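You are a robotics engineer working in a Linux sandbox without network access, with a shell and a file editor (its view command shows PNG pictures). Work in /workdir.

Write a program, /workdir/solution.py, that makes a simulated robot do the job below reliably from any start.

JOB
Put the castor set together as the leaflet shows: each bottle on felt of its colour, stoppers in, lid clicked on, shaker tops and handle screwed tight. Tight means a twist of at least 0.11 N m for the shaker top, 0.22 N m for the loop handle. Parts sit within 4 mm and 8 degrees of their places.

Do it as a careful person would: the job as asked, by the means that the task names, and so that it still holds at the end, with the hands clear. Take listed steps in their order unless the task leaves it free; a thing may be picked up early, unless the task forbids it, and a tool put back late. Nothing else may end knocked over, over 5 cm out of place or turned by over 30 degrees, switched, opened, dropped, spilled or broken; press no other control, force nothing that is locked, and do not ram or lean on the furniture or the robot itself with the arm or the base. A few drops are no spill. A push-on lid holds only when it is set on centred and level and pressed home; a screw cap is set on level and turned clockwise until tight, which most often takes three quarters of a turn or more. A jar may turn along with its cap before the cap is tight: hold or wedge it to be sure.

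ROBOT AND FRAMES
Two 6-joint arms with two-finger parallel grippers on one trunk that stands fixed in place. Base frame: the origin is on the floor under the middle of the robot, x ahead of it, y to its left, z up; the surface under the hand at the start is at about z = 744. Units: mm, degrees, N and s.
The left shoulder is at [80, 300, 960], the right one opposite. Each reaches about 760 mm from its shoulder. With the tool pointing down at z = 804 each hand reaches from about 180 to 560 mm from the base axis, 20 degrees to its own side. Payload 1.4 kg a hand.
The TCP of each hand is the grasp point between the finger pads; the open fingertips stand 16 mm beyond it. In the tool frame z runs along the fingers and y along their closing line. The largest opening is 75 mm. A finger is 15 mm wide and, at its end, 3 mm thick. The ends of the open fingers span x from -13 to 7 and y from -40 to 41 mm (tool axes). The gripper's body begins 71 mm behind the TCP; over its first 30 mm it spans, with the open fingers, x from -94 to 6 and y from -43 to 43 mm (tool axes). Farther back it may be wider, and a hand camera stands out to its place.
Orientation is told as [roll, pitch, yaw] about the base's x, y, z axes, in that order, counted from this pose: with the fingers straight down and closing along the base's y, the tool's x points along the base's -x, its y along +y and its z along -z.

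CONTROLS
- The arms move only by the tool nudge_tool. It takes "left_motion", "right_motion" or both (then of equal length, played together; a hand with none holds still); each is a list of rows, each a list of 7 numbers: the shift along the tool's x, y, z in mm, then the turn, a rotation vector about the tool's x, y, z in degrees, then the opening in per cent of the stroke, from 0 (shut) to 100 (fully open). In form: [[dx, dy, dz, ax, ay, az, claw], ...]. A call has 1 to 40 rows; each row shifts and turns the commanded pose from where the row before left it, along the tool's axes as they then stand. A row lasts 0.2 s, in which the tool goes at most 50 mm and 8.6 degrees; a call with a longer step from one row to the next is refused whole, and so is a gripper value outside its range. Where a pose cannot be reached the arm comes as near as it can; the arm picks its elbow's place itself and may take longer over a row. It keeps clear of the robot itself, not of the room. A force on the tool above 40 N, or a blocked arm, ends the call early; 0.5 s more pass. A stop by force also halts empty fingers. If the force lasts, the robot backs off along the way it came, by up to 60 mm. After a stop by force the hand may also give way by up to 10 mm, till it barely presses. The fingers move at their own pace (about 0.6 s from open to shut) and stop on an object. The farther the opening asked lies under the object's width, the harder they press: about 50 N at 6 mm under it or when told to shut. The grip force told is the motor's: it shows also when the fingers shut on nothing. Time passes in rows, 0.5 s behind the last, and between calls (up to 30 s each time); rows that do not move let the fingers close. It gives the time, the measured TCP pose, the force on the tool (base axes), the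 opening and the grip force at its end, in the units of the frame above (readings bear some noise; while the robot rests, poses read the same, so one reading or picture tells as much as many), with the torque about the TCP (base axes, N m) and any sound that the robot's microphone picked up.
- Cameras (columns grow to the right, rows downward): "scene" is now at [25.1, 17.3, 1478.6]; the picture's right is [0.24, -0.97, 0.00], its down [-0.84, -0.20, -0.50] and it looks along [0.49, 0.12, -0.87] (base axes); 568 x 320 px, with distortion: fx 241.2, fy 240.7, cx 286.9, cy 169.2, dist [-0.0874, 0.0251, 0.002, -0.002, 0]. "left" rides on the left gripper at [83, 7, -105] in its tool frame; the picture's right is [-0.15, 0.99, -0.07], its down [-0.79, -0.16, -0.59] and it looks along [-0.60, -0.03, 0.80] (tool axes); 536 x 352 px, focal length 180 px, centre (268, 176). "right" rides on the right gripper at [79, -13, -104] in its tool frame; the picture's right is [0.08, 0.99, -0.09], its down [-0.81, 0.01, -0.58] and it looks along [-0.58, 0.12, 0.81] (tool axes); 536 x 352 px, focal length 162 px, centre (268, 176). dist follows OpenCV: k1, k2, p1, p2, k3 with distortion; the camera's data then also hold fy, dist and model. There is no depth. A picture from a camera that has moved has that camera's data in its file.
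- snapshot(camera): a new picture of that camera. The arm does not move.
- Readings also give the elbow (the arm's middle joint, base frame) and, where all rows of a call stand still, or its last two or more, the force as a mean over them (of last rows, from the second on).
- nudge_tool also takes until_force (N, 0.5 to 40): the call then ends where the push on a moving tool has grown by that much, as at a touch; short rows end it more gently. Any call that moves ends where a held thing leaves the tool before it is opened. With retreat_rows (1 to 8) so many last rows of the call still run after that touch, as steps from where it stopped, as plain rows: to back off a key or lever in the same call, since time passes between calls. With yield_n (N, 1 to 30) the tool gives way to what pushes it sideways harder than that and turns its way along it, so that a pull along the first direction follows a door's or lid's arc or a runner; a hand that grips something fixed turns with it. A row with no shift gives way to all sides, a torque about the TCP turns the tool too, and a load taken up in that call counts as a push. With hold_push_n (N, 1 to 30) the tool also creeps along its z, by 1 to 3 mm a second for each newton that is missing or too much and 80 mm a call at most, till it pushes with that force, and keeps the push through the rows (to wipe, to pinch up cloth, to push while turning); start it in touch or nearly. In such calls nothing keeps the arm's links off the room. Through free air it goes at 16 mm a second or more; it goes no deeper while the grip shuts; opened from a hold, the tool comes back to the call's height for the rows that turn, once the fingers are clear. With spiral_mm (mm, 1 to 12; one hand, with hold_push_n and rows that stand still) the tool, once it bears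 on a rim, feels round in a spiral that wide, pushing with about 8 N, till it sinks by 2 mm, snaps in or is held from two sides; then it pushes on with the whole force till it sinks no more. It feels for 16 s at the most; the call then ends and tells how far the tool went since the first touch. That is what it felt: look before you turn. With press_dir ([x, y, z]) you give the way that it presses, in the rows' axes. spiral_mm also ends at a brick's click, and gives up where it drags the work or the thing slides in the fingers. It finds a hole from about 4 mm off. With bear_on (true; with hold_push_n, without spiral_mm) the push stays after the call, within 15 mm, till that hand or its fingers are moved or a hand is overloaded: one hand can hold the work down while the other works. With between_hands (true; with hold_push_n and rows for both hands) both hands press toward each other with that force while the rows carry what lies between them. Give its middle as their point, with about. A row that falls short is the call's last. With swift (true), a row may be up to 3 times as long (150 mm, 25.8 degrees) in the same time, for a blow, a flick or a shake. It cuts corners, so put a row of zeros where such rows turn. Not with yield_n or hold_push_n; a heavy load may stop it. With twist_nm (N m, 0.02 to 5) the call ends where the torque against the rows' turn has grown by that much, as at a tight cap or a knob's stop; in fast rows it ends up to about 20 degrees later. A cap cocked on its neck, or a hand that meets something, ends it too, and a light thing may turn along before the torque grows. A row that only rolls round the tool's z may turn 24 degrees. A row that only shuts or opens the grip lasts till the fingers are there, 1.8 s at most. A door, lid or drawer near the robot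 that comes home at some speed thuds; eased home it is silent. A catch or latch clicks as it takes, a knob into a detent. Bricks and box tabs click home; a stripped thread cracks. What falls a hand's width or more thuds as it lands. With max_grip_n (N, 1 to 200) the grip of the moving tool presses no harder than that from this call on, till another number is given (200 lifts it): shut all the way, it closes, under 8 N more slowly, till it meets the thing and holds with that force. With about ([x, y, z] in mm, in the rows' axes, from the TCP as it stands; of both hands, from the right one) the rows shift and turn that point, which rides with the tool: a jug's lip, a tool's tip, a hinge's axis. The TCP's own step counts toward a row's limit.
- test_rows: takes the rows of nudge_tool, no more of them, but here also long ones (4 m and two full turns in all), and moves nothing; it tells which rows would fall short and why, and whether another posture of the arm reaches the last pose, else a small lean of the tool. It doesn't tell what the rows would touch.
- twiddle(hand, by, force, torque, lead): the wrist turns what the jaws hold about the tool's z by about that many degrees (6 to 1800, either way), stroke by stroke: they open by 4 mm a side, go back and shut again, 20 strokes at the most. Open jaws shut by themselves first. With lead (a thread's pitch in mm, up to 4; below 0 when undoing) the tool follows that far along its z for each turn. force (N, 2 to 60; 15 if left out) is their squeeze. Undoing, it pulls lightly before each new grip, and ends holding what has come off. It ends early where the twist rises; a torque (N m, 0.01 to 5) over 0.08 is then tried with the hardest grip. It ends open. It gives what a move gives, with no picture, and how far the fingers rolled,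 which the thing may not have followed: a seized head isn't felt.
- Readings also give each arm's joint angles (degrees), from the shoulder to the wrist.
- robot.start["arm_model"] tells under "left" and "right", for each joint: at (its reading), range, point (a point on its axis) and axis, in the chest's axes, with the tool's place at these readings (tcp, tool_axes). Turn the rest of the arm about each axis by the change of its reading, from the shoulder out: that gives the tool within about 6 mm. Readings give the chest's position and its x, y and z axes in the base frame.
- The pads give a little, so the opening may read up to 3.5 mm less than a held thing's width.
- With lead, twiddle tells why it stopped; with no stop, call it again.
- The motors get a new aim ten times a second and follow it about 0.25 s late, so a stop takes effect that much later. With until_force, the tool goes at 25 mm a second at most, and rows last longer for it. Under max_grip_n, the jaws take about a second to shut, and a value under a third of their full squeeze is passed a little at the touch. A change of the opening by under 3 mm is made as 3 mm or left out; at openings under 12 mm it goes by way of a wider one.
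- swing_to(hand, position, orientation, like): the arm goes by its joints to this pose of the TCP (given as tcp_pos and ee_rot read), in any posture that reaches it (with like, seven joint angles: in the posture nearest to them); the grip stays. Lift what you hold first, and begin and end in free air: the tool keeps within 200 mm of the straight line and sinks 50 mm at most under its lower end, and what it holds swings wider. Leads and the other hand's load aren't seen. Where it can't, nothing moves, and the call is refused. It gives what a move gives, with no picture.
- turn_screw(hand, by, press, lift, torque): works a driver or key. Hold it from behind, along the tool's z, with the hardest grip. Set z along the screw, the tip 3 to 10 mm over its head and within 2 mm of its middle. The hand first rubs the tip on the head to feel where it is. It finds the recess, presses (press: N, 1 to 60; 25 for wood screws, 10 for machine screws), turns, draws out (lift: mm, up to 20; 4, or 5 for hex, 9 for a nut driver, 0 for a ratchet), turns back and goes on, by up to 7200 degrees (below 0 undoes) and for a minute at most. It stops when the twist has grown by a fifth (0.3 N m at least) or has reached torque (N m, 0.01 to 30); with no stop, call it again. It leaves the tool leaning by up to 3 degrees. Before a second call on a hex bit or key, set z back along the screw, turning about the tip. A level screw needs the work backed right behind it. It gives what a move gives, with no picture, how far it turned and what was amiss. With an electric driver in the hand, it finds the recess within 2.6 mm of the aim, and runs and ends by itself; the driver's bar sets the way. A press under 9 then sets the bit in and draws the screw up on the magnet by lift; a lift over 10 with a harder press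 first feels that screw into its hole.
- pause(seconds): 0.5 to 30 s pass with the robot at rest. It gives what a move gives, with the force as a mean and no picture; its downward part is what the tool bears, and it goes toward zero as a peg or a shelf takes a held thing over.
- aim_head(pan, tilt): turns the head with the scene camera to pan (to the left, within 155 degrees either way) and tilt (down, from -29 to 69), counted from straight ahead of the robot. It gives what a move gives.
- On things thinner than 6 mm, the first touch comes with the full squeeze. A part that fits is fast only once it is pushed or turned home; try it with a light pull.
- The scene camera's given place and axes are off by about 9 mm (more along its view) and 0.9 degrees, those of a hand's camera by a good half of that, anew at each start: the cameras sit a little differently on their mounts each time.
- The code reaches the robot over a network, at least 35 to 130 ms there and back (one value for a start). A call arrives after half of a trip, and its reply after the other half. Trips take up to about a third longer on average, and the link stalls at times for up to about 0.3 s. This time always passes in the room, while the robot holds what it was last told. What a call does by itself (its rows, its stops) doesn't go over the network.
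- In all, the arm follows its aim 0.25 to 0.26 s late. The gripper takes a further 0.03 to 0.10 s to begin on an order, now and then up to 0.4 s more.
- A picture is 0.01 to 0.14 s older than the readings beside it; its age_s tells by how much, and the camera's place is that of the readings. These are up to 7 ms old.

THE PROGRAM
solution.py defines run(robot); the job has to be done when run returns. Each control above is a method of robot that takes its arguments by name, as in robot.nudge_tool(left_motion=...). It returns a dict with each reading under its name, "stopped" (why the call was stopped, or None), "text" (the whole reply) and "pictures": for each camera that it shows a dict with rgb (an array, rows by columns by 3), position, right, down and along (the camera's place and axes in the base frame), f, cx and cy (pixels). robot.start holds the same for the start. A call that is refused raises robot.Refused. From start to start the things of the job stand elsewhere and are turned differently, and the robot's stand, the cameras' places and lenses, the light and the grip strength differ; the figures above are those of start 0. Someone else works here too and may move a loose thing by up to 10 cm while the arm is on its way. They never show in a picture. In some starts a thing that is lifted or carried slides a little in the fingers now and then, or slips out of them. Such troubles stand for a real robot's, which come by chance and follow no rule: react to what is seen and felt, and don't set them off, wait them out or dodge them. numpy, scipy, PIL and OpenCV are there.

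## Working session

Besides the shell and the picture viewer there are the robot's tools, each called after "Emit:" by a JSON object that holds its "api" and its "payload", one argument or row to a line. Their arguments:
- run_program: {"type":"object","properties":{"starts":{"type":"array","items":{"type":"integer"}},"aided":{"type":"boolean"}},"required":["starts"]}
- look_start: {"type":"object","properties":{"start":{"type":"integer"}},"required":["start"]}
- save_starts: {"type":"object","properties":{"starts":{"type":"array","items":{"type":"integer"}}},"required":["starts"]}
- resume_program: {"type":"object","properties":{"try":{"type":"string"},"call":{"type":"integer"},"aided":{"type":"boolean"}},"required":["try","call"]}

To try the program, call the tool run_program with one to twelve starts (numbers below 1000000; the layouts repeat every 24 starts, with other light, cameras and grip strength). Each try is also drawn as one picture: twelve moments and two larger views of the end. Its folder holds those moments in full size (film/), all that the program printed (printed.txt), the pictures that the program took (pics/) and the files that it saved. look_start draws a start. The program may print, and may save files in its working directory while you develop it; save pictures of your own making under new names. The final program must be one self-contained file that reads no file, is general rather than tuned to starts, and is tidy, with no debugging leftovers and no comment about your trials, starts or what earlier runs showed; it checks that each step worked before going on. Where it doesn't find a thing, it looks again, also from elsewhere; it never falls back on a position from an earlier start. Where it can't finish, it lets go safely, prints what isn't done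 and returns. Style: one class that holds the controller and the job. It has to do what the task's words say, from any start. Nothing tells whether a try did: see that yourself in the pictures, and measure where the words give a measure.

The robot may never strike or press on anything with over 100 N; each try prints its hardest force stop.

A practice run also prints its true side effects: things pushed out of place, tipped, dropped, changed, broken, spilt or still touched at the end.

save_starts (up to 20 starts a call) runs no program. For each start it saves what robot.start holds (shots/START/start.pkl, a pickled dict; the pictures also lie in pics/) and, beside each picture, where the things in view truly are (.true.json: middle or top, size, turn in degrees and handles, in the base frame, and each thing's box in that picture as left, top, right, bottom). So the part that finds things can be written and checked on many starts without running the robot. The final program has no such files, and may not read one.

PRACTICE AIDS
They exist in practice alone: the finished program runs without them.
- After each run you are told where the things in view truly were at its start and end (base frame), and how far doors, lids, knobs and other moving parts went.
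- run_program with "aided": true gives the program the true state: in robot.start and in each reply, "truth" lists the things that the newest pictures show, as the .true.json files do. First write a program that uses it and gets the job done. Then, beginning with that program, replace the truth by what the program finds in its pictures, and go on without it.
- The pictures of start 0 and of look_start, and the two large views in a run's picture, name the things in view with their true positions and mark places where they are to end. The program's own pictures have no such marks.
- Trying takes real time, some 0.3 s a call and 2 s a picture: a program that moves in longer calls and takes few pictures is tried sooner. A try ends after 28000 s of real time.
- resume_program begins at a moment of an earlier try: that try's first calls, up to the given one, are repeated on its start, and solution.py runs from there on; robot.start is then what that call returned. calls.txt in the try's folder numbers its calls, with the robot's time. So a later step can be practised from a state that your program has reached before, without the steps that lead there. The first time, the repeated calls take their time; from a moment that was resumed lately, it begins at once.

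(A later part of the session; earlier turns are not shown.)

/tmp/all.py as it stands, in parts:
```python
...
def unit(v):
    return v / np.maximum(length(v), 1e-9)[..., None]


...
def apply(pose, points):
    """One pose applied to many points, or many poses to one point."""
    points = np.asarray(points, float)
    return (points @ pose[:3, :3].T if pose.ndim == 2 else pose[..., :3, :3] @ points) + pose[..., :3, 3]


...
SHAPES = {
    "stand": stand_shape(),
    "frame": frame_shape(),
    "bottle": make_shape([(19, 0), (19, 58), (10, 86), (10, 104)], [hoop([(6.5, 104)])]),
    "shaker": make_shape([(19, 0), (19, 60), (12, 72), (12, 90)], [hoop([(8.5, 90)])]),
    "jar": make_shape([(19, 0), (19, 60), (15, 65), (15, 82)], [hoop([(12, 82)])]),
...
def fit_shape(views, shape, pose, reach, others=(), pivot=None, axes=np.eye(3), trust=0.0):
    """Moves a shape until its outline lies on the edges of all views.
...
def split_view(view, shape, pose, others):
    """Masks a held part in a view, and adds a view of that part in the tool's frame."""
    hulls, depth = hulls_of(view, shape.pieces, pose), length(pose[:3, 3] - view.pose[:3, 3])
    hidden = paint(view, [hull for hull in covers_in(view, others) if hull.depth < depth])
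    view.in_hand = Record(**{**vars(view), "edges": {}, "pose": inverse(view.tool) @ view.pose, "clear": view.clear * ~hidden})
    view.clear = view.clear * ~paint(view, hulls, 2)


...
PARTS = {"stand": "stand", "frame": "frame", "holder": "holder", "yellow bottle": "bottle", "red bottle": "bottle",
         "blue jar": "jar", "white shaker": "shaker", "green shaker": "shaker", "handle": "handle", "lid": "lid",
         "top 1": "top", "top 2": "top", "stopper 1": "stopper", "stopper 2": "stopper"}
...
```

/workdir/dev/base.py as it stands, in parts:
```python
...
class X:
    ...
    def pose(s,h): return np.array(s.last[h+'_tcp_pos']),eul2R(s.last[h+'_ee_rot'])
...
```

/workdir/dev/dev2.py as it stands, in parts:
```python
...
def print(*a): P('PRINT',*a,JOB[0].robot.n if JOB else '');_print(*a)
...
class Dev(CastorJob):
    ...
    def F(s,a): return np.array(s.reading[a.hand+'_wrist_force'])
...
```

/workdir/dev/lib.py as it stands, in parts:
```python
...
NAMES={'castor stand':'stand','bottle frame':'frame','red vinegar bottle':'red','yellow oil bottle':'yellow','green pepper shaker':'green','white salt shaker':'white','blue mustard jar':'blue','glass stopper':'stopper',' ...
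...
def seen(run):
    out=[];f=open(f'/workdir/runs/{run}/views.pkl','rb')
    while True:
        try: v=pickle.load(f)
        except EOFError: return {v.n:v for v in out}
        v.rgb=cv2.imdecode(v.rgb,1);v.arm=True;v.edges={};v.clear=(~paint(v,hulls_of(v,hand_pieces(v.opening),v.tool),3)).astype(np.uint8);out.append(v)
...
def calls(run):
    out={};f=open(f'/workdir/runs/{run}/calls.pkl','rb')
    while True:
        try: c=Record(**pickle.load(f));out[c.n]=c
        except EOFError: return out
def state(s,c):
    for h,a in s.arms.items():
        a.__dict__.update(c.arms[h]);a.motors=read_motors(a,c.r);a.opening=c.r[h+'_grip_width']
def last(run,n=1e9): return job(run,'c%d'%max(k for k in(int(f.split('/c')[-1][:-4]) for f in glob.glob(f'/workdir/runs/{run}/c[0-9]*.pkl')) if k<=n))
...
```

View /workdir/v.png

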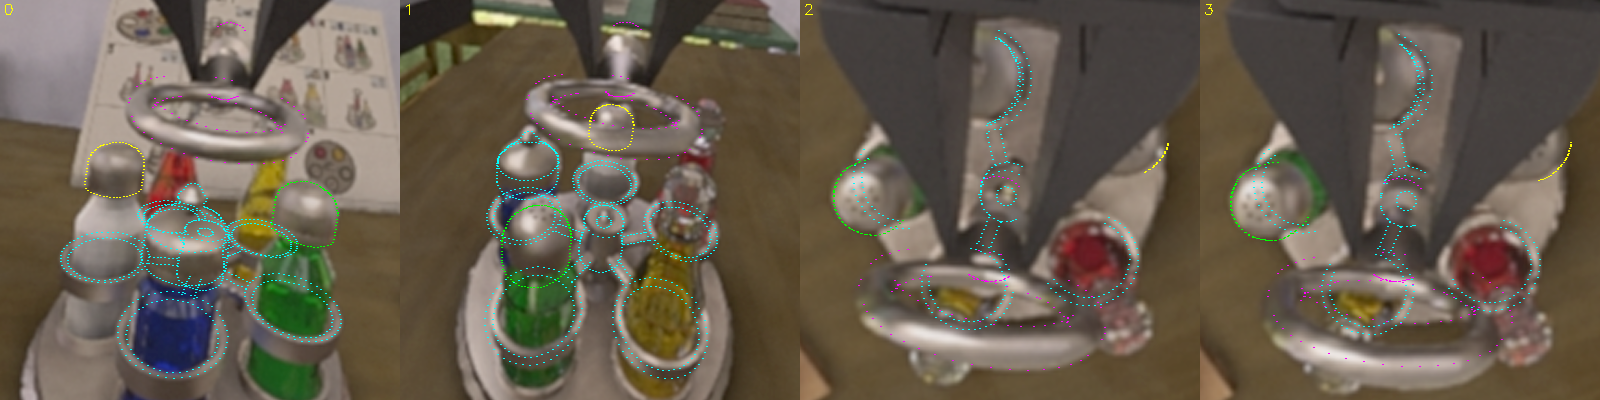

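```bash
cd /workdir/dev && export OPENBLAS_NUM_THREADS=1 && cat > b11.py <<'E'
from lib import *
for run in sys.argv[1:]:
    C=calls(run);ns=sorted(C);out=[]
    n0=int([l for l in open(f'/workdir/runs/{run}/log.txt') if l.startswith('# HANDLE')][0].split()[2][1:])
    for n in ns:
        c=C[n]
        if n>n0 and n+1 in C and 'probe' in c.st and c.st[-2]=='settle' and C[n+1].st[-2]=='dip':
            g=lambda m:[x for x in c.truth if NAMES.get(x['name'])==m]
            if g('handle') and g('stand'): h=g('handle')[0];d=np.array(h['centre'])-g('stand')[0]['centre'];out.append('%d:%d,%d/t%d'%(n,d[0],d[1],h['tilt']))
    print(run,*out[:17])
print(h)
E
python3 b11.py 035_start{19,8,13,0,4}; sed -n '/# HANDLE/,$p' ../runs/035_start8/log.txt | head -18 | cut -c1-150;  sed -n '/# HANDLE/,$p' ../runs/035_start13/log.txt | grep -A12 'plan right -22' | cut -c1-150
```

```text
035_start19 902:1,-3/t3 912:4,2/t3 924:6,2/t3 938:5,4/t2 950:4,4/t2 964:6,2/t2 974:4,2/t1 988:5,-1/t2 1103:2,1/t1 1116:0,0/t0 1128:0,0/t0 1142:0,0/t0 1154:-1,7/t2 1168:2,5/t1 1181:0,0/t0 1195:0,0/t0 1259:5,0/t6
035_start8 1141:-3,-3/t4 1149:-1,1/t3 1160:1,1/t3 1169:1,3/t3 1177:-2,3/t3
035_start13 916:-1,7/t2 926:3,3/t2 935:5,3/t2 942:4,4/t1 953:2,5/t1 960:1,3/t1 968:2,2/t1
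035_start0 879:2,5/t2 886:-1,-1/t1 893:2,-1/t2
035_start4 887:-3,5/t0 895:1,1/t1
{'name': 'loop handle', 'centre': [458.0, 11.0, 904.0], 'size': [58.0, 26.0, 150.0], 'yaw': 126.0, 'tilt': 1, 'foot_top_z': [829.0, 979.0]}
# HANDLE c1114 t 2411
 plan right 42 -50 21.5 cost 6.8 7.2
  fit 1121 handle 3 [ 0.   0.   0.1  0.   0.  -0.1] 45 40 e-t [ 2.7 -2.  -4.2] t92 y-120
MOVED [-8.3  2.3  7.2] [-5.  0.  2.] 1130 19.4 e-t [12.6 -7.4 -4.3] t91 y-120
MOVED [-2.2 -2.7 -2.9] [ 4. -3. -1.] 1136 19.4 e-t [  1.8   1.  -16. ] t2 y55
  fit 1136 frame 3 [ 0.5  0.7  0.7  0.   0.  -0.8] 37 19 e-t [ 5.1  3.1 -2.7] t0 y-50
  press 1144 [-0.5  0.  -0.8] -2,-0,-5.0:0 -3,-1,-9.7:2 19.4
  press 1154 [0.1 0.2 1.1] -0,-0,2.9:4 -0,-0,3.7:5 19.4
  press 1165 [ 0.1 -0.3 -1.1] -1,0,3.2:4 -1,0,3.7:4 19.4
  press 1172 [-0.2  0.1  0.1] 0,0,3.2:3 0,-0,3.8:4 19.4
  press 1180 [ 0.4 -0.3 -0.2] -1,0,-0.2:3 -1,0,0.5:5 19.4
  thread 8 e-t [  2.3  -0.1 -16.9] t0 y47
  fit 1191 handle 2 [-1.5 -1.2 -1.7  0.   0.   0.5] 25 26 e-t [ 0.7 -1.1 -3.5] t0 y47
  stroke 1205 r 40 75 o6 13 12 12 14 9 12 7 rel 167 e-t [ 2.1  0.1 -3.8] t0 y-28
  stroke 1223 r 40 90 o49 12 12 12 13 8 10 8 12 rel 77 e-t [ 2.1  0.1 -3.1] t0 y-118
  stroke 1241 r 40 90 o6 15 13 16 13 12 11 13 13 rel -13 e-t [ 2.1  0.1 -3.4] t0 y152
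  stroke 1258 r 40 90 o49 11 14 10 9 12 13 11 11 rel -103 e-t [ 2.1  0.1 -3.7] t0 y62
  stroke 1276 r 40 90 o6 13 7 7 12 12 12 11 10 rel 168 e-t [ 2.1  0.1 -4.1] t0 y-27
 plan right -22 70 20.8 cost 6.1 6.4
  fit 901 handle 3 [-0.   0.   0.  -0.1 -0.   0.1] 53 58 e-t [0.3 1.7 4.2] t91 y134
MOVED [0.2 0.5 0.2] [-7. -0. -2.] 907 18.8 e-t [0.3 1.4 3. ] t92 y134
MOVED [ 0.  -0.8 -0. ] [-1. -0. -2.] 913 18.5 e-t [-4.  -2.   1.1] t2 y146
  fit 913 frame 3 [-1.8 -0.  -0.5  0.   0.  -0.5] 37 46 e-t [-4.9  4.9  3.3] t0 y42
  press 921 [0. 0. 0.] 1,1,2.3:3 1,1,2.4:6 18.5
  press 931 [-0.7  0.  -0.4] 2,2,3.1:4 1,2,3.3:6 18.8
  press 939 [ 0.3 -0.4  0. ] 0,1,3.0:4 0,1,3.2:5 18.8
  press 947 [-0.2  0.5 -0.3] 2,1,2.9:4 2,1,3.1:4 18.8
  press 957 [ 0.2 -0.4 -0.4] -0,1,3.0:4 0,1,3.0:4 18.8
  press 965 [-0.   0.5  0.2] 1,1,2.8:3 1,2,3.2:4 18.8
  press 974 [-0.2 -0.4  0.1] 1,1,2.3:4 -0,-1,-0.6:9 -1,-0,-0.6:9 18.8
  thread 70 e-t [-2.8  2.6  0.5] t0 y77
```

```bash
cd /workdir/dev && export OPENBLAS_NUM_THREADS=1 && cat > b12.py <<'E'
from lib import *
def group(things,F):
    I=inverse(F);return Record(solids=[apply(I@t.pose,p) for t in things for p in t.shape.solids],wires=[apply(I@t.pose,w) for t in things for w in t.shape.wires])
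for run in sys.argv[1:]:
    V=seen(run);C=calls(run);print(run)
    ns=[n for n,v in V.items() if v.held=='handle' and 'seat' in C[n].st][:9 if '19' in run else 3];s=last(run,ns[0]);P0=V[ns[0]].poses;F=P0['frame']
    T={k:Record(shape=SHAPES[PARTS[k]],pose=p) for k,p in P0.items() if k not in('handle','holder')}
    G=group([T[k] for k in('top 1','top 2','lid','stopper 1','stopper 2')],F)
    for n in ns:
        v=V[n];state(s,C[n-1]);a=s.arms[v.hand];split_view(v,SHAPES['handle'],v.tool@v.grip,[])
        f=fit_shape([v],SHAPES['frame'],F,[8,8,0],[t for k,t in T.items() if k!='frame'])
        g=fit_shape([v],G,F,[8,8,0]);d=unit(F[:3,3]-v.pose[:3,3])
        print('  ',n,a.motors.round(),'look',d.round(1),'frame',f.step[:2].round(1),round(f.score,2),f.count,'caps',g.step[:2].round(1),round(g.score,2),g.count)
E
python3 b12.py 035_start{19,8,13,0,6,12}
```

```text
035_start19
   890 [ 56.  26.  92.  25. 128.  43.] look [ 0.8  0.  -0.5] frame [-0.1 -0.5] 0.41 212 caps [-0.4 -0.2] 0.35 337
   892 [ 32.  54.  34.  75.  61. -61.] look [-0.1  0.6 -0.8] frame [1.3 3.9] 0.39 383 caps [0.2 6.8] 0.36 396
   894 [ 58.  58.  51.  64. 138. -96.] look [ 0.1 -0.1 -1. ] frame [-2.5  0.8] 0.27 65 caps [-0.6  0.3] 0.41 247
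   997 [ 55.  26.  91.  25. 128.  43.] look [ 0.8 -0.  -0.5] frame [ 0.5 -0.2] 0.44 196 caps [0.  0.1] 0.34 342
   999 [ 32.  55.  31.  77.  62. -60.] look [-0.1  0.6 -0.8] frame [2.3 5. ] 0.32 373 caps [1.  7.4] 0.33 342
   1001 [ 58.  59.  51.  64. 138. -95.] look [ 0.1 -0.1 -1. ] frame [-2.9  1.3] 0.26 85 caps [-0.6 -0.3] 0.31 263
   1052 [ 56.  24.  94.  24. 128.  43.] look [ 0.8  0.  -0.5] frame [ 0.2 -0.7] 0.39 220 caps [-0.3 -0.1] 0.34 340
   1054 [ 31.  51.  38.  73.  61. -62.] look [-0.1  0.6 -0.8] frame [1.2 1.2] 0.38 370 caps [0.2 3.7] 0.36 355
   1056 [ 58.  55.  57.  61. 138. -97.] look [ 0.1 -0.1 -1. ] frame [-2.   0.9] 0.18 60 caps [-1.3 -0.4] 0.37 280
035_start8
   1132 [ 45.  17. 112.  15. 123.  32.] look [ 0.8  0.  -0.5] frame [1.4 1.1] 0.31 290 caps [0.8 0. ] 0.27 353
   1134 [ 22.  49.  47.  78.  60. -73.] look [-0.1  0.6 -0.8] frame [0.2 1. ] 0.39 315 caps [0.7 0.5] 0.27 482
   1136 [  50.   46.   75.   53.  140. -100.] look [ 0.1 -0.1 -1. ] frame [ 0.4 -0.4] 0.21 58 caps [-1.1 -1.1] 0.36 235
035_start13
   909 [  64.   43.   74.   55.  119. -107.] look [ 0.2 -0.1 -1. ] frame [-2.  0.] 0.4 242 caps [-1.3 -1.5] 0.37 503
   911 [ 16.  39.  93.  20.  22. -62.] look [-0.1  1.  -0.3] frame [-1.4 -1.5] 0.33 246 caps [-0.7 -3.3] 0.13 240
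   913 [ 43.  26. 121. -38.  90.  -0.] look [ 0.6  0.6 -0.5] frame [-1.6  0.1] 0.45 62 caps [-1.4  0. ] 0.28 584
035_start0
   871 [ -25.   31.   97.   70.   23. -112.] look [ 0.3 -0.9 -0.3] frame [ 0.8 -4.3] 0.38 197 caps [ 1.4 -2.3] 0.26 220
   874 [-10.  33.  85.  63.  61.  84.] look [ 0.  -0.2 -1. ] frame [-0.7  0.1] 0.45 219 caps [-0.2  0.7] 0.46 649
   876 [ 15.   1. 136. -20.  85.  -2.] look [ 0.7 -0.3 -0.6] frame [ 1.1 -0.9] 0.46 64 caps [-0.5  0.7] 0.33 701
035_start6
   935 [ 10.  57.  53.  58.  21. -79.] look [-0.1  1.  -0.2] frame [ 1.4 -2.6] 0.4 233 caps [-0.2  2.4] 0.28 176
   937 [ 56.  33.  78.  33. 130.  44.] look [ 0.8  0.  -0.5] frame [ 1.2 -0.1] 0.3 251 caps [ 0.8 -0.9] 0.35 293
   939 [ 36.  40. 110. -51.  81.  -0.] look [ 0.6  0.7 -0.3] frame [-1.5  0.3] 0.46 76 caps [-1.7 -0.5] 0.25 515
035_start12
   964 [  8.  47.  70.  55.  19. -85.] look [-0.1 -1.  -0.3] frame [ 0.5 -2.5] 0.33 208 caps [ 0.2 -1.7] 0.2 217
   966 [  63.   41.   62.   68.  118. -110.] look [ 0.3  0.1 -1. ] frame [ 2.2 -1.6] 0.32 192 caps [-0.4 -1.8] 0.34 441
   968 [37. 29. 98. -3. 81. -8.] look [ 0.5 -0.6 -0.7] frame [-0.3 -0.9] 0.21 244 caps [0.7 0.3] 0.33 592
```

```bash
cd /workdir && wc -l src/*.py && cat src/a_geom.py src/b_arm.py src/c_cam.py
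```

```text
   116 src/a_geom.py
   248 src/b_arm.py
   208 src/c_cam.py
   108 src/d_shapes.py
   165 src/e_fit.py
   149 src/f_find.py
   103 src/g_parts.py
   235 src/m_control.py
   236 src/n_survey.py
   117 src/p_plan.py
   180 src/q_hand.py
    79 src/r_fasten.py
    89 src/s_job.py
     3 src/z_run.py
  2036 total
"""Assembles the castor set: frame, five bottles, stoppers, shaker tops, lid and handle.

The arms are first calibrated from their own hand cameras.  Every part is then located by
fitting its outline to several pictures, and every step is checked before the next begins.
Lengths are in mm and angles in degrees; part dimensions are given for a set of scale 1.
"""
import contextlib
import functools
import itertools
from types import SimpleNamespace as Record

import cv2
import numpy as np
from numpy.linalg import inv as inverse
from scipy import ndimage, sparse
from scipy.linalg import block_diag
from scipy.optimize import linear_sum_assignment
from scipy.sparse.csgraph import connected_components, dijkstra
from scipy.spatial import ConvexHull, cKDTree
from scipy.spatial.transform import Rotation

HANDS = ("left", "right")
SIDE = {"left": 1.0, "right": -1.0}
OTHER = {"left": "right", "right": "left"}
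UP = np.array([0.0, 0.0, 1.0])
TOOL_DOWN = np.diag([-1.0, 1.0, -1.0])


# ---------------------------------------------------------------- geometry

def vec(*values):
    return np.array(values, float)


def length(v):
    return np.linalg.norm(v, axis=-1)


def unit(v):
    return v / np.maximum(length(v), 1e-9)[..., None]


def wrap(angle, period=360.0):
    return (angle + period / 2) % period - period / 2


def heading(v):
    return np.degrees(np.arctan2(v[..., 1], v[..., 0]))


def bearing(angle):
    """Level unit vector(s) at the given heading."""
    a = np.radians(angle)
    return np.stack([np.cos(a), np.sin(a), np.zeros_like(a)], -1)


def rotation(turn):
    turn = np.radians(np.asarray(turn, float))
    angle, cross = length(turn)[..., None, None], skew(unit(turn))
    return np.eye(3) + np.sin(angle) * cross + (1 - np.cos(angle)) * (cross @ cross)


def turn_of(matrix):
    axis = vec(matrix[2, 1] - matrix[1, 2], matrix[0, 2] - matrix[2, 0], matrix[1, 0] - matrix[0, 1])
    return unit(axis) * np.degrees(np.arctan2(length(axis), np.trace(matrix) - 1))


def turn_between(a, b):
    """The shortest turn that takes direction a to direction b."""
    axis = np.cross(a, b)
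    return unit(axis) * np.degrees(np.arctan2(length(axis), a @ b))


def tool_axes(azimuth, tilt, roll=0.0):
    """Fingers down, then leaning by tilt so that they point towards the azimuth."""
    return (rotation(np.multiply.outer(azimuth, UP)) @ rotation(np.multiply.outer(tilt, [0, -1, 0]))
            @ TOOL_DOWN @ rotation([roll, 0, 0]))


def skew(v):
    m = np.zeros(v.shape[:-1] + (3, 3))
    m[..., 0, 1], m[..., 0, 2], m[..., 1, 2] = -v[..., 2], v[..., 1], -v[..., 0]
    return m - np.swapaxes(m, -1, -2)


def pose_of(position, axes=np.eye(3)):
    pose = np.zeros(np.broadcast_shapes(np.shape(position)[:-1], np.shape(axes)[:-2]) + (4, 4))
    pose[..., :3, :3], pose[..., :3, 3], pose[..., 3, 3] = axes, position, 1
    return pose


def apply(pose, points):
    """One pose applied to many points, or many poses to one point."""
    points = np.asarray(points, float)
    return (points @ pose[:3, :3].T if pose.ndim == 2 else pose[..., :3, :3] @ points) + pose[..., :3, 3]


def shifted(pose, shift):
    return pose_of(shift) @ pose


def turned(pose, turn, about):
    r = rotation(turn)
    return pose_of(about - r @ about, r) @ pose


def blend(a, b, share):
    turn, share = turn_of(b[:3, :3] @ inverse(a[:3, :3])), np.asarray(share)[..., None]
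    return pose_of(a[:3, 3] + share * (b[:3, 3] - a[:3, 3]), rotation(turn * share) @ a[:3, :3])


def orthonormal(axes):
    u, _, vt = np.linalg.svd(axes)
    return u @ vt


# ---------------------------------------------------------------- arm model

JOINTS = [0, 1, 3, 4, 5, 6]
STRAIGHT_AHEAD = vec(0, 0, 90, 0, 90, 0)
FULL_OPENING = 75.0
STIFFNESS = np.radians(vec(80, 80, 80, 10, 10, 10))     # N m per degree of lag
FRICTION = vec(0.42, 0.5, 0.6, 1.1, 1.0, 0.85)         # lag of a sliding joint ...
FRICTION_PER_NM = vec(0.1, 0.125, 0.1, 0.4, 0.5, 0.5)   # ... and how it grows with the load
HOLDING_LEAD = 0.55                                     # share of it that keeps a resting joint's play taken up
PRESSING_LEAD = vec(0.55, 1, 0.8, 0.4, 0.55, 0.55)      # shares that make the stiff joints give way first
AIM_NOISE = vec(0.55, 0.55, 0.55, 0.1, 0.1, 0.1)        # scatter of the tool's aim from call to call
RUN_UP = vec(0.5, 0.7, 1.0, 1.0, 0.7, 0.7)              # the least step that surely makes a joint slide
PITCH_JOINTS = vec(0, 1, 1, 1, 0, 0) > 0
SWING = vec(1, 1, 0.9, 0.8, 0.7, 0.6)                   # how much a degree of each joint counts in a way's length
PARKED = vec(-35, -25, 85, 75, 90, 0)
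DETOURS = np.c_[[40, 90, 150, 40, 90, 150, 200, 120], [0, 0, 0, 25, 50, 60, 90, 150], np.zeros(8)]   # up, in, aside
TABLE_LEEWAY = 5.0                                      # the table's height is better known than other obstacles
# Calibration vector: joint zeros, flex per N m and backlash, then the camera's and the base's offsets.
JOINT_ERRORS, CAM_SHIFT, CAM_TURN, BASE_SHIFT, BASE_TURN = (
    slice(0, 18), slice(18, 21), slice(21, 24), slice(24, 27), slice(27, 30))
CAL_PRIOR = np.r_[np.zeros(6), 0.07, 0.05, 0.05, 0.3, 0.3, 0.3, 0.13, 0.12, 0.12, 0.11, 0.1, 0.06, np.zeros(12)]
CAL_SIGMA = np.r_[0.01, 1, 1, 3, 2, 2, 0.03, 0.03, 0.03, 0.12, 0.12, 0.12, np.full(6, 0.05),
                  3.5, 3.5, 3.5, 0.35, 0.35, 0.35, 20, 20, 20, 2, 2, 2]


def read_pose(reading, hand):
    axes = Rotation.from_euler("xyz", reading[hand + "_ee_rot"], degrees=True).as_matrix()
    return pose_of(reading[hand + "_tcp_pos"], axes @ TOOL_DOWN)


def make_arm(start, hand):
    model, chest = start["arm_model"][hand], np.array(start["chest position"])
    angles = np.array(model["at"])[JOINTS]
    arm = Record(
        hand=hand, reference=angles, limits=np.array(model["range"], float)[JOINTS],
        axes=unit(np.array(model["axis"])[JOINTS]), points=np.array(model["point"])[JOINTS] + chest,
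        tool=pose_of(np.array(model["tcp"]) + chest, orthonormal(np.array(model["tool_axes"]).T)),
        mount=inverse(read_pose(start, hand)) @ told_pose(start["pictures"][hand]), cal=CAL_PRIOR.copy(),
        motors=angles.copy(), aim=angles.copy(), way=np.ones(6),
        lags=np.r_[FRICTION, np.zeros(7)], lag_doubt=np.diag(np.r_[np.full(12, 0.2 ** 2), 0]),
        opening=start[hand + "_grip_width"], claw=FULL_OPENING, held=None, grip=None)
    arm.command = arm.tool
    arm.tool, arm.points, arm.axes = chain(arm, STRAIGHT_AHEAD)
    arm.reference = STRAIGHT_AHEAD
    arm.limits[0, 1] = 80                                 # the arm stays clear of the head's mast
    arm.limits[2, 0] = 24                                 # the elbow stays bent
    return arm


def chain(arm, q):
    """Tool pose, and a point and the direction of each joint axis."""
    turns = rotation((q - arm.reference)[..., None] * arm.axes)
    r, t, points, axes = np.broadcast_to(np.eye(3), q.shape[:-1] + (3, 3)), np.zeros(3), [], []
    for j in range(6):
        points.append(r @ arm.points[j] + t)
        axes.append(r @ arm.axes[j])
        r = r @ turns[..., j, :, :]
        t = points[j] - r @ arm.points[j]
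    return pose_of(t, r) @ arm.tool, np.stack(points, -2), np.stack(axes, -2)


def jacobian(points, axes, at):
    """Shift (mm) and turn (degrees) at a point for one degree of each joint."""
    return np.vstack([np.radians(skew(axes) @ (at - points)[..., None])[..., 0].T, axes.T])


def solve_joints(arm, poses, margin=3.0):
    """Link angles for true tool poses; NaN where a motor would come within the margin of its stop."""
    motion = inverse(arm_base(arm)) @ poses @ inverse(arm.tool)
    centre = vec(*arm.points[4, :2], arm.points[5, 2])
    wrist = apply(motion, centre) - arm.points[0]
    axes = rotation(-heading(wrist)[..., None] * UP) @ motion[..., :3, :3]
    pitch = np.arctan2(-axes[..., 2, 0], axes[..., 0, 0])
    yaw, roll = np.arcsin(np.clip(axes[..., 1, 0], -1, 1)), np.arctan2(-axes[..., 1, 2], axes[..., 1, 1])
    # In the arm's upright plane, as complex numbers: outwards and down.
    shoulder, upper, fore, last = np.diff(np.vstack([arm.points[:4], centre]) @ [1, 0, -1j])
    span = length(wrist[..., :2]) - 1j * wrist[..., 2] - shoulder - last * np.exp(1j * pitch)
    cosine = (abs(span) ** 2 - abs(upper) ** 2 - abs(fore) ** 2) / (2 * abs(upper * fore))
    elbow = np.arccos(np.clip(cosine, -1, 1)) - np.angle(fore / upper)
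    lean = np.angle(span) - np.angle(upper + fore * np.exp(1j * elbow))
    q = np.stack([np.radians(heading(wrist)), lean, elbow, pitch - lean - elbow, yaw, roll], -1)
    q = STRAIGHT_AHEAD + wrap(np.degrees(q)) * np.sign(arm.axes.sum(1))
    room = np.minimum(q - arm.cal[:6] - arm.limits[:, 0], arm.limits[:, 1] - q + arm.cal[:6])
    return np.where(room.min(-1, keepdims=True) > margin, q, np.nan)


def read_motors(arm, reading):
    """Motor angles, refined by the tool position, which is told more finely."""
    q = np.array(reading[arm.hand + "_joint angles"])[JOINTS]
    now, points, axes = chain(arm, q)
    told = read_pose(reading, arm.hand)
    weights = vec(0.4, 0.4, 0.4, 1, 1, 1)
    error = np.r_[told[:3, 3] - now[:3, 3], turn_of(told[:3, :3] @ now[:3, :3].T)] * weights
    jac = jacobian(points, axes, now[:3, 3]) * weights[:, None]
    return q + np.linalg.solve(jac.T @ jac + np.eye(6), jac.T @ error)


def holding_torque(arm, q):
    """Torque (N m) with which each motor carries the arm's weight."""
    tool, p, axes = chain(arm, q)
    links = [(1.3, (p[1] + p[2]) / 2), (1.0, (p[2] + p[3]) / 2), (0.47, 0.3 * p[3] + 0.7 * p[4]),
             (0.4, p[5]), (0.7, apply(tool, [-35, 0, -95]))]
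    torque = np.zeros(6)
    for j, (mass, centre) in enumerate(links, 2):
        lever = centre - p[:j]
        torque[:j] += 9.81e-3 * mass * (axes[:j, 0] * lever[:, 1] - axes[:j, 1] * lever[:, 0])
    return torque


def joint_error_basis(arm, motors, lag):
    """Maps the joint part of the calibration vector to link angle minus motor angle."""
    torque = holding_torque(arm, motors) + STIFFNESS * lag
    return np.hstack([np.eye(6), -np.diag(torque), -np.diag(np.tanh(torque / 0.08))])


def link_angles(arm, motors, lag):
    return motors + joint_error_basis(arm, motors, lag) @ arm.cal[JOINT_ERRORS]


def camera_mount(arm):
    return pose_of(arm.mount[:3, 3] + arm.cal[CAM_SHIFT], rotation(arm.cal[CAM_TURN]) @ arm.mount[:3, :3])


def arm_base(arm):
    """Takes the arm model's frame to the frame of the table."""
    return shifted(turned(np.eye(4), arm.cal[BASE_TURN], arm.points[0]), arm.cal[BASE_SHIFT])


def joints_now(arm):
    return link_angles(arm, arm.motors, arm.aim - arm.motors)


def tool_at(arm, q):
    return arm_base(arm) @ chain(arm, q)[0]


def tool_now(arm):
    return tool_at(arm, joints_now(arm))


def tool_jacobian(arm, q, local=(0, 0, 0)):
    tool, points, axes = chain(arm, q)
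    turn = arm_base(arm)[:3, :3]
    return block_diag(turn, turn) @ jacobian(points, axes, apply(tool, local))


def friction(arm, q):
    return arm.lags[:6] + FRICTION_PER_NM * np.abs(holding_torque(arm, q))


def push_lag(arm, q, force, local=(0, 0, 0)):
    """The lag with which the motors exert a force at a point of the tool."""
    return tool_jacobian(arm, q, local)[:3].T @ np.degrees(force) / 1000 / STIFFNESS


def weight_lag(arm, q):
    return push_lag(arm, q, UP, apply(arm.grip, UP * arm.held.shape.height / 2)) if arm.held else np.zeros(6)


def resting_lag(arm, q):
    return arm.lags[6:12] + arm.lags[12] * weight_lag(arm, q)


def expect_weight(arm, weight):
    arm.lag_doubt[12], arm.lag_doubt[:, 12] = 0, 0
    arm.lags[12], arm.lag_doubt[12, 12] = weight, (0.4 * weight) ** 2


def learn_lags(arm, slid):
    """Kalman update of friction, bias and held weight from the joints that have just slid freely."""
    q = joints_now(arm)
    spread = np.linalg.pinv(tool_jacobian(arm, q)) * AIM_NOISE
    noise = (spread @ spread.T + 0.06 ** 2 * np.eye(6))[slid][:, slid]
    model = np.c_[np.diag(arm.way), np.eye(6), weight_lag(arm, q)][slid]
    surprise = (arm.aim - arm.motors - arm.way * friction(arm, q) - resting_lag(arm, q))[slid]
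    weight = inverse(model @ arm.lag_doubt @ model.T + noise)
    if surprise @ weight @ surprise < 80:
        gain = arm.lag_doubt @ model.T @ weight
        arm.lags += gain @ surprise
        arm.lag_doubt -= gain @ model @ arm.lag_doubt
    arm.lag_doubt[6:12, 6:12] += 0.02 ** 2 * np.eye(6)


def aim_for(arm, q, lead):
    """The motors' aim that holds the links at q while leading them by so many degrees."""
    lag = lead + resting_lag(arm, q)
    return 2 * q - link_angles(arm, q, lag) + lag


def eased(rows):
    """Shares of a way that start and end gently."""
    t = np.linspace(0, 1, int(rows) + 3)[1:]
    return t - 0.12 * np.sin(2 * np.pi * t)


def run_up(jac):
    """A small step of all joints that lowers the tool a little and hardly moves it sideways."""
    steps = box(*[(1, -1)] * 6) * RUN_UP
    steps = steps[steps[:, 0] > 0]
    shifts = [(steps * group) @ jac[:3].T for group in (PITCH_JOINTS, ~PITCH_JOINTS)]
    return steps[sum(length(shift[:, :2]) + 3 * np.maximum(shift[:, 2], 0) for shift in shifts).argmin()]


def finger_thickness(z):
    return np.interp(z, [-57, 16], [24, 3])


def finger_back(z):
    return np.interp(z, [-56, -49, -32, 16], [-93, -68, -42, -8])


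def hand_pieces(opening):
    """Convex pieces of the fingers and the gripper's body, in the tool's frame."""
    fingers = [np.array([(x, side * (opening / 2 + y), z) for z in levels
                         for x in (7, finger_back(z)) for y in (0, finger_thickness(z))])
               for side in (1, -1) for levels in ((16, -32), (-32, -57, -72))]
    return fingers + [np.array(list(itertools.product((7, -94), (-50, 50), (-68, -130))), float)]


def gripper_balls(opening):
    """Balls (x, y, z, radius) in the tool's frame that cover the gripper."""
    balls = [(x, y, -86, 24) for x in (-75, -45, -12) for y in (-34, 0, 34)] + [(-44, 0, -115, 34), (-44, 0, -165, 45)]
    for z in (14.5, 9, 3, -4, -13, -24, -37, -52, -63):
        r = finger_thickness(z) / 2
        for x in np.linspace(7 - r, finger_back(z) + r, int((7 - finger_back(z)) / (r + 4)) + 1):
            balls += [(x, side * (opening / 2 + r), z, r) for side in (1, -1)]
    return np.array(balls)


def arm_balls(arm, path, opening, cargo=()):
    """Centres (for each set of link angles) and radii of the balls that cover forearm, hand, camera and cargo."""
    tool, points, _ = chain(arm, path)
    camera = apply(camera_mount(arm), [0, 0, -12])
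    bracket = np.c_[np.linspace([0, 0, -122], camera, 5), [10, 10, 10, 10, 21]]
    balls = np.vstack([gripper_balls(opening), bracket, *cargo])
    centres = balls[:, :3] @ np.swapaxes(tool[:, :3, :3], 1, 2) + tool[:, None, :3, 3]
    links = np.array([[0, 0, 1], [0, 1, 0], [0.3, 0.7, 0], [0.6, 0.4, 0], [1, 0, 0]]) @ points[:, 2:5]
    return apply(arm_base(arm), np.concatenate([centres, links], 1)), np.r_[balls[:, 3], np.full(5, 52)]


def cargo_of(arm):
    if arm.held is None:
        return ()
    shape = arm.held.shape
    points = apply(arm.grip, thinned(shape.skin, max(shape.height, 2 * shape.radius) / 9))
    return np.c_[points, np.full(len(points), 2)]


# ---------------------------------------------------------------- cameras and calibration

def told_pose(picture):
    return pose_of(picture["position"], orthonormal(np.c_[picture["right"], picture["down"], picture["along"]]))


def make_view(picture, arm=None):
    """An undistorted picture together with all that fixes its camera's pose."""
    rgb, f = np.ascontiguousarray(picture["rgb"], np.uint8), picture["f"]
    if arm is None:
        lens = np.array([[f, 0, picture["cx"]], [0, picture.get("fy", f), picture["cy"]], [0, 0, 1]])
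        ideal = np.array([[f, 0, picture["cx"]], [0, f, picture["cy"]], [0, 0, 1]])
        rgb = cv2.undistort(rgb, lens, np.array(picture.get("dist", np.zeros(5)), float), None, ideal)
    view = Record(rgb=rgb, f=f, centre=vec(picture["cx"], picture["cy"]), told=told_pose(picture),
                  arm=arm, slack=np.zeros(6), edges={})
    if arm is not None:
        view.motors, view.opening = arm.motors.copy(), arm.opening
        view.basis = joint_error_basis(arm, arm.motors, arm.aim - arm.motors)
    place_view(view)
    hand = hulls_of(view, hand_pieces(arm.opening), view.tool) if arm else []
    view.clear = np.uint8(~paint(view, hand, 3))
    return view


def place_view(view):
    """Sets the view's pose; returns its derivatives by the arm's calibration and by its own slack."""
    arm = view.arm
    if arm is None:
        view.pose = shifted(turned(view.told, view.slack[3:], view.told[:3, 3]), view.slack[:3])
        return None, np.eye(6)
    tool, points, axes = chain(arm, view.motors + view.basis @ arm.cal[JOINT_ERRORS] + view.slack)
    base = arm_base(arm)
    view.tool = base @ tool
    view.pose = view.tool @ camera_mount(arm)
    points = apply(base, points)
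    jac = jacobian(points, axes @ base[:3, :3].T, view.pose[:3, 3])
    return np.hstack([jac @ view.basis, block_diag(view.tool[:3, :3], view.tool[:3, :3]), np.eye(6, 3),
                      jacobian(points[[0, 0, 0]], np.eye(3), view.pose[:3, 3])]), jac


def project(view, points):
    local = (points - view.pose[:3, 3]) @ view.pose[:3, :3]
    depth = local[..., 2:]
    return np.where(depth > 5, local[..., :2] / np.maximum(depth, 5) * view.f + view.centre, -1e4)


def rays(view, pixels):
    xy = (np.asarray(pixels, float) - view.centre) / view.f
    return unit(np.concatenate([xy, np.ones_like(xy[..., :1])], -1) @ view.pose[:3, :3].T)


def at_height(view, pixels, z):
    d = rays(view, pixels)
    return view.pose[:3, 3] + d * (z - view.pose[2, 3]) / np.minimum(d[..., 2:], -1e-3)


def sight(tool, spots):
    """Roughly how well a hand's camera shows spots; its fingers hide one side of the picture."""
    x, y, z = (apply(inverse(tool), spots) - [80, 0, -105]).T
    distance = np.sqrt(x * x + y * y + z * z)
    return ((x < 0.1 * z) & (x > -0.8 * z) & (abs(y) < 0.7 * distance)) * np.minimum(280 / distance, 1) ** 2


def find_features(view):
    grey = cv2.cvtColor(view.rgb, cv2.COLOR_RGB2GRAY)
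    sift = cv2.SIFT_create(1500, 3, 0.01, enable_precise_upscale=True)
    keys, codes = sift.detectAndCompute(grey, cv2.erode(view.clear, np.ones((7, 7))))
    keep = [i for i, key in enumerate(keys) if key.size < 10]
    if not keep:
        return np.zeros((0, 2)), np.zeros((0, 128), np.float32)
    return np.array([keys[i].pt for i in keep]), np.sqrt(codes[keep] / codes[keep].sum(1, keepdims=True))


def match_features(view_a, view_b, features_a, features_b, calibrated):
    """Index pairs of features that show the same point."""
    (pixels_a, codes_a), (pixels_b, codes_b) = features_a, features_b
    none = np.zeros((0, 2), int)
    if min(len(codes_a), len(codes_b)) < 20:
        return none
    rays_a, rays_b = rays(view_a, pixels_a).astype(np.float32), rays(view_b, pixels_b).astype(np.float32)
    base = unit(view_b.pose[:3, 3] - view_a.pose[:3, 3]).astype(np.float32)
    alike = codes_a @ codes_b.T
    a, b = np.arange(len(alike)), alike.argmax(1)
    best = alike[a, b]
    keep = alike.max(0)[b] == best
    alike[a, b] = 0
    keep &= 1 - best < (0.8 if calibrated else 0.62) * (1 - alike.max(1))
    off_plane = np.abs((np.cross(base, rays_a) * rays_b[b]).sum(1))
    keep &= off_plane < (0.006 if calibrated else 0.2)
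    keep &= (rays_a - rays_b[b]) @ base > (0 if calibrated else -0.1)
    a, b = a[keep], b[keep]
    if len(a) >= 12 and not calibrated:
        _, good = cv2.findEssentialMat((pixels_a[a] - view_a.centre) / view_a.f,
                                       (pixels_b[b] - view_b.centre) / view_b.f,
                                       np.eye(3), cv2.USAC_FAST, 0.99, 0.006)
        if good is None:
            return none
        a, b = a[good.ravel() > 0], b[good.ravel() > 0]
    return np.c_[a, b] if len(a) >= (6 if calibrated else 12) else none


def link_tracks(views, features, calibrated):
    """Sightings of common points, as arrays of view number, point number and image coordinates."""
    first = np.cumsum([0] + [len(pixels) for pixels, _ in features])
    pairs = np.vstack([match_features(views[i], views[j], features[i], features[j], calibrated) + first[[i, j]]
                       for i, j in itertools.combinations(range(len(views)), 2)])
    graph = sparse.coo_matrix((np.ones(len(pairs)), pairs.T), shape=(first[-1], first[-1]))
    track = connected_components(graph, directed=False)[1]
    seen_by = np.repeat(np.arange(len(views)), np.diff(first))
    xy = np.vstack([(pixels - view.centre) / view.f for view, (pixels, _) in zip(views, features)])
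    count = np.bincount(track)[track]
    distinct = np.bincount(np.unique(np.c_[track, seen_by], axis=0)[:, 0])[track]
    keep = (count >= 2) & (distinct >= 0.9 * count)
    return seen_by[keep], np.unique(track[keep], return_inverse=True)[1], xy[keep]


def sum_by(index, values, size):
    total = np.zeros((size,) + values.shape[1:])
    np.add.at(total, index, values)
    return total


def adjust_bundle(arms, views, tracks, tolerances):
    """Fits the arms' calibration to the tracks.  Returns the points that several views agree on."""
    seen_by, point, xy = tracks
    first = np.unique(point, return_index=True)[1]
    n, m, size = len(views), len(first), len(CAL_PRIOR)
    anchors = np.array([view.pose for view in views])[seen_by[first]]
    anchor = anchors[point]
    places = np.c_[xy[first], np.full(m, 2.0)]            # direction and inverse depth (1/m) from the anchor
    focal = np.array([view.f for view in views])[seen_by]
    slack_sigma = [np.full(6, 0.04) if view.arm else vec(7, 7, 7, 0.7, 0.7, 0.7) for view in views]
    prior_weight = np.concatenate([CAL_SIGMA] * len(arms) + slack_sigma) ** -2.0
    for round_, tolerance in enumerate([20.0] * 4 + list(tolerances)):
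        by_unknowns = np.zeros((6 * n, len(prior_weight)))
        for i, view in enumerate(views):
            by_cal, by_slack = place_view(view)
            rows = by_unknowns[6 * i:6 * i + 6]
            rows[:, len(arms) * size + 6 * i:][:, :6] = by_slack
            if view.arm:
                rows[:, HANDS.index(view.arm.hand) * size:][:, :size] = by_cal
        pose = np.array([view.pose for view in views])[seen_by]
        back = np.swapaxes(pose[:, :3, :3], 1, 2)
        spread = np.concatenate([anchor[:, :3, :2], (anchor[:, :3, 3:] - pose[:, :3, 3:]) / 1000], 2)
        ray = np.einsum("nij,nj->ni", spread, places[point]) + anchor[:, :3, 2]
        local = np.einsum("nij,nj->ni", back, ray)
        depth = np.maximum(local[:, 2], 0.1)
        image = local[:, :2] / depth[:, None]
        residual = (image - xy) * focal[:, None]
        miss = length(residual)
        weight = (local[:, 2] > 0.1) / np.hypot(tolerance, miss)
        lens = np.concatenate([np.broadcast_to(np.eye(2), (len(xy), 2, 2)), -image[..., None]], 2)
        by_ray = lens @ back * (focal / depth * weight)[:, None, None]
        by_place = by_ray @ spread
        by_pose = np.concatenate([-by_ray * places[point, 2, None, None] / 1000, np.radians(by_ray @ skew(ray))], 2)
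        residual = residual * weight[:, None]
        place_cov = inverse(sum_by(point, np.swapaxes(by_place, 1, 2) @ by_place, m) + 0.3 * np.eye(3))
        place_grad = sum_by(point, np.einsum("nij,ni->nj", by_place, residual), m)
        if round_ >= 4:                                   # the first rounds only triangulate
            mixed = sum_by(seen_by * m + point, np.swapaxes(by_pose, 1, 2) @ by_place, n * m).reshape(n, m, 6, 3)
            gain = (mixed @ place_cov).transpose(0, 2, 1, 3).reshape(6 * n, -1)
            mixed = mixed.transpose(0, 2, 1, 3).reshape(6 * n, -1)
            normal = block_diag(*sum_by(seen_by, np.swapaxes(by_pose, 1, 2) @ by_pose, n)) - gain @ mixed.T
            grad = sum_by(seen_by, np.einsum("nij,ni->nj", by_pose, residual), n).ravel() - gain @ place_grad.ravel()
            for i, view in enumerate(views):              # the fingertips lie near where they are read
                if view.arm:
                    tip, block = view.tool[:3, 3], slice(6 * i, 6 * i + 6)
                    by_camera = np.hstack([np.eye(3), -np.radians(skew(tip - view.pose[:3, 3]))]) / 8
                    normal[block, block] += by_camera.T @ by_camera
                    grad[block] += by_camera.T @ (tip - chain(view.arm, view.motors)[0][:3, 3]) / 8
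            off_prior = np.concatenate([arm.cal - CAL_PRIOR for arm in arms] + [view.slack for view in views])
            step = -np.linalg.solve(by_unknowns.T @ normal @ by_unknowns + np.diag(prior_weight),
                                    by_unknowns.T @ grad + prior_weight * off_prior)
            for i, arm in enumerate(arms):
                arm.cal += step[i * size:(i + 1) * size]
            for view, change in zip(views, step[len(arms) * size:].reshape(n, 6)):
                view.slack += change
            place_grad += (mixed.T @ (by_unknowns @ step)).reshape(m, 3)
        places -= np.einsum("nij,nj->ni", place_cov, place_grad)
        places[:, 2] = np.clip(places[:, 2], 0.01, 12)
    for view in views:
        place_view(view)
    world = anchors[:, :3, 3] + np.einsum("nij,nj->ni", anchors[:, :3, :3],
                                          np.c_[places[:, :2], np.ones(m)]) * 1000 / places[:, 2:]
    sure = np.bincount(point[miss < 0.8], minlength=m) >= 3
    return world[sure]


def calibrate(arms, views, first_time):
    """Calibrates the arms from the views; returns the points that several of them show."""
    features = [find_features(view) for view in views]
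    if first_time:
        adjust_bundle(arms, views, link_tracks(views, features, False), np.geomspace(8, 0.5, 16))
    return adjust_bundle(arms, views, link_tracks(views, features, True), np.geomspace(1.0, 0.3, 14))


def fit_plane(points, tolerance):
    """The upward normal of the plane that holds most of the points, and those points."""
    if len(points) < 8:
        raise RuntimeError("the table and the leaflet were not seen")
    a, b, c = points[np.random.default_rng(0).integers(len(points), size=(3, 3000))]
    normals = unit(np.cross(b - a, c - a))
    near = np.abs(normals @ points.T - (normals * a).sum(1)[:, None]) < tolerance * length(normals)[:, None]
    points = points[near[near.sum(1).argmax()]]
    normal = np.linalg.svd(points - points.mean(0), full_matrices=False)[2][2]
    return normal * np.sign(normal[2]), points
```

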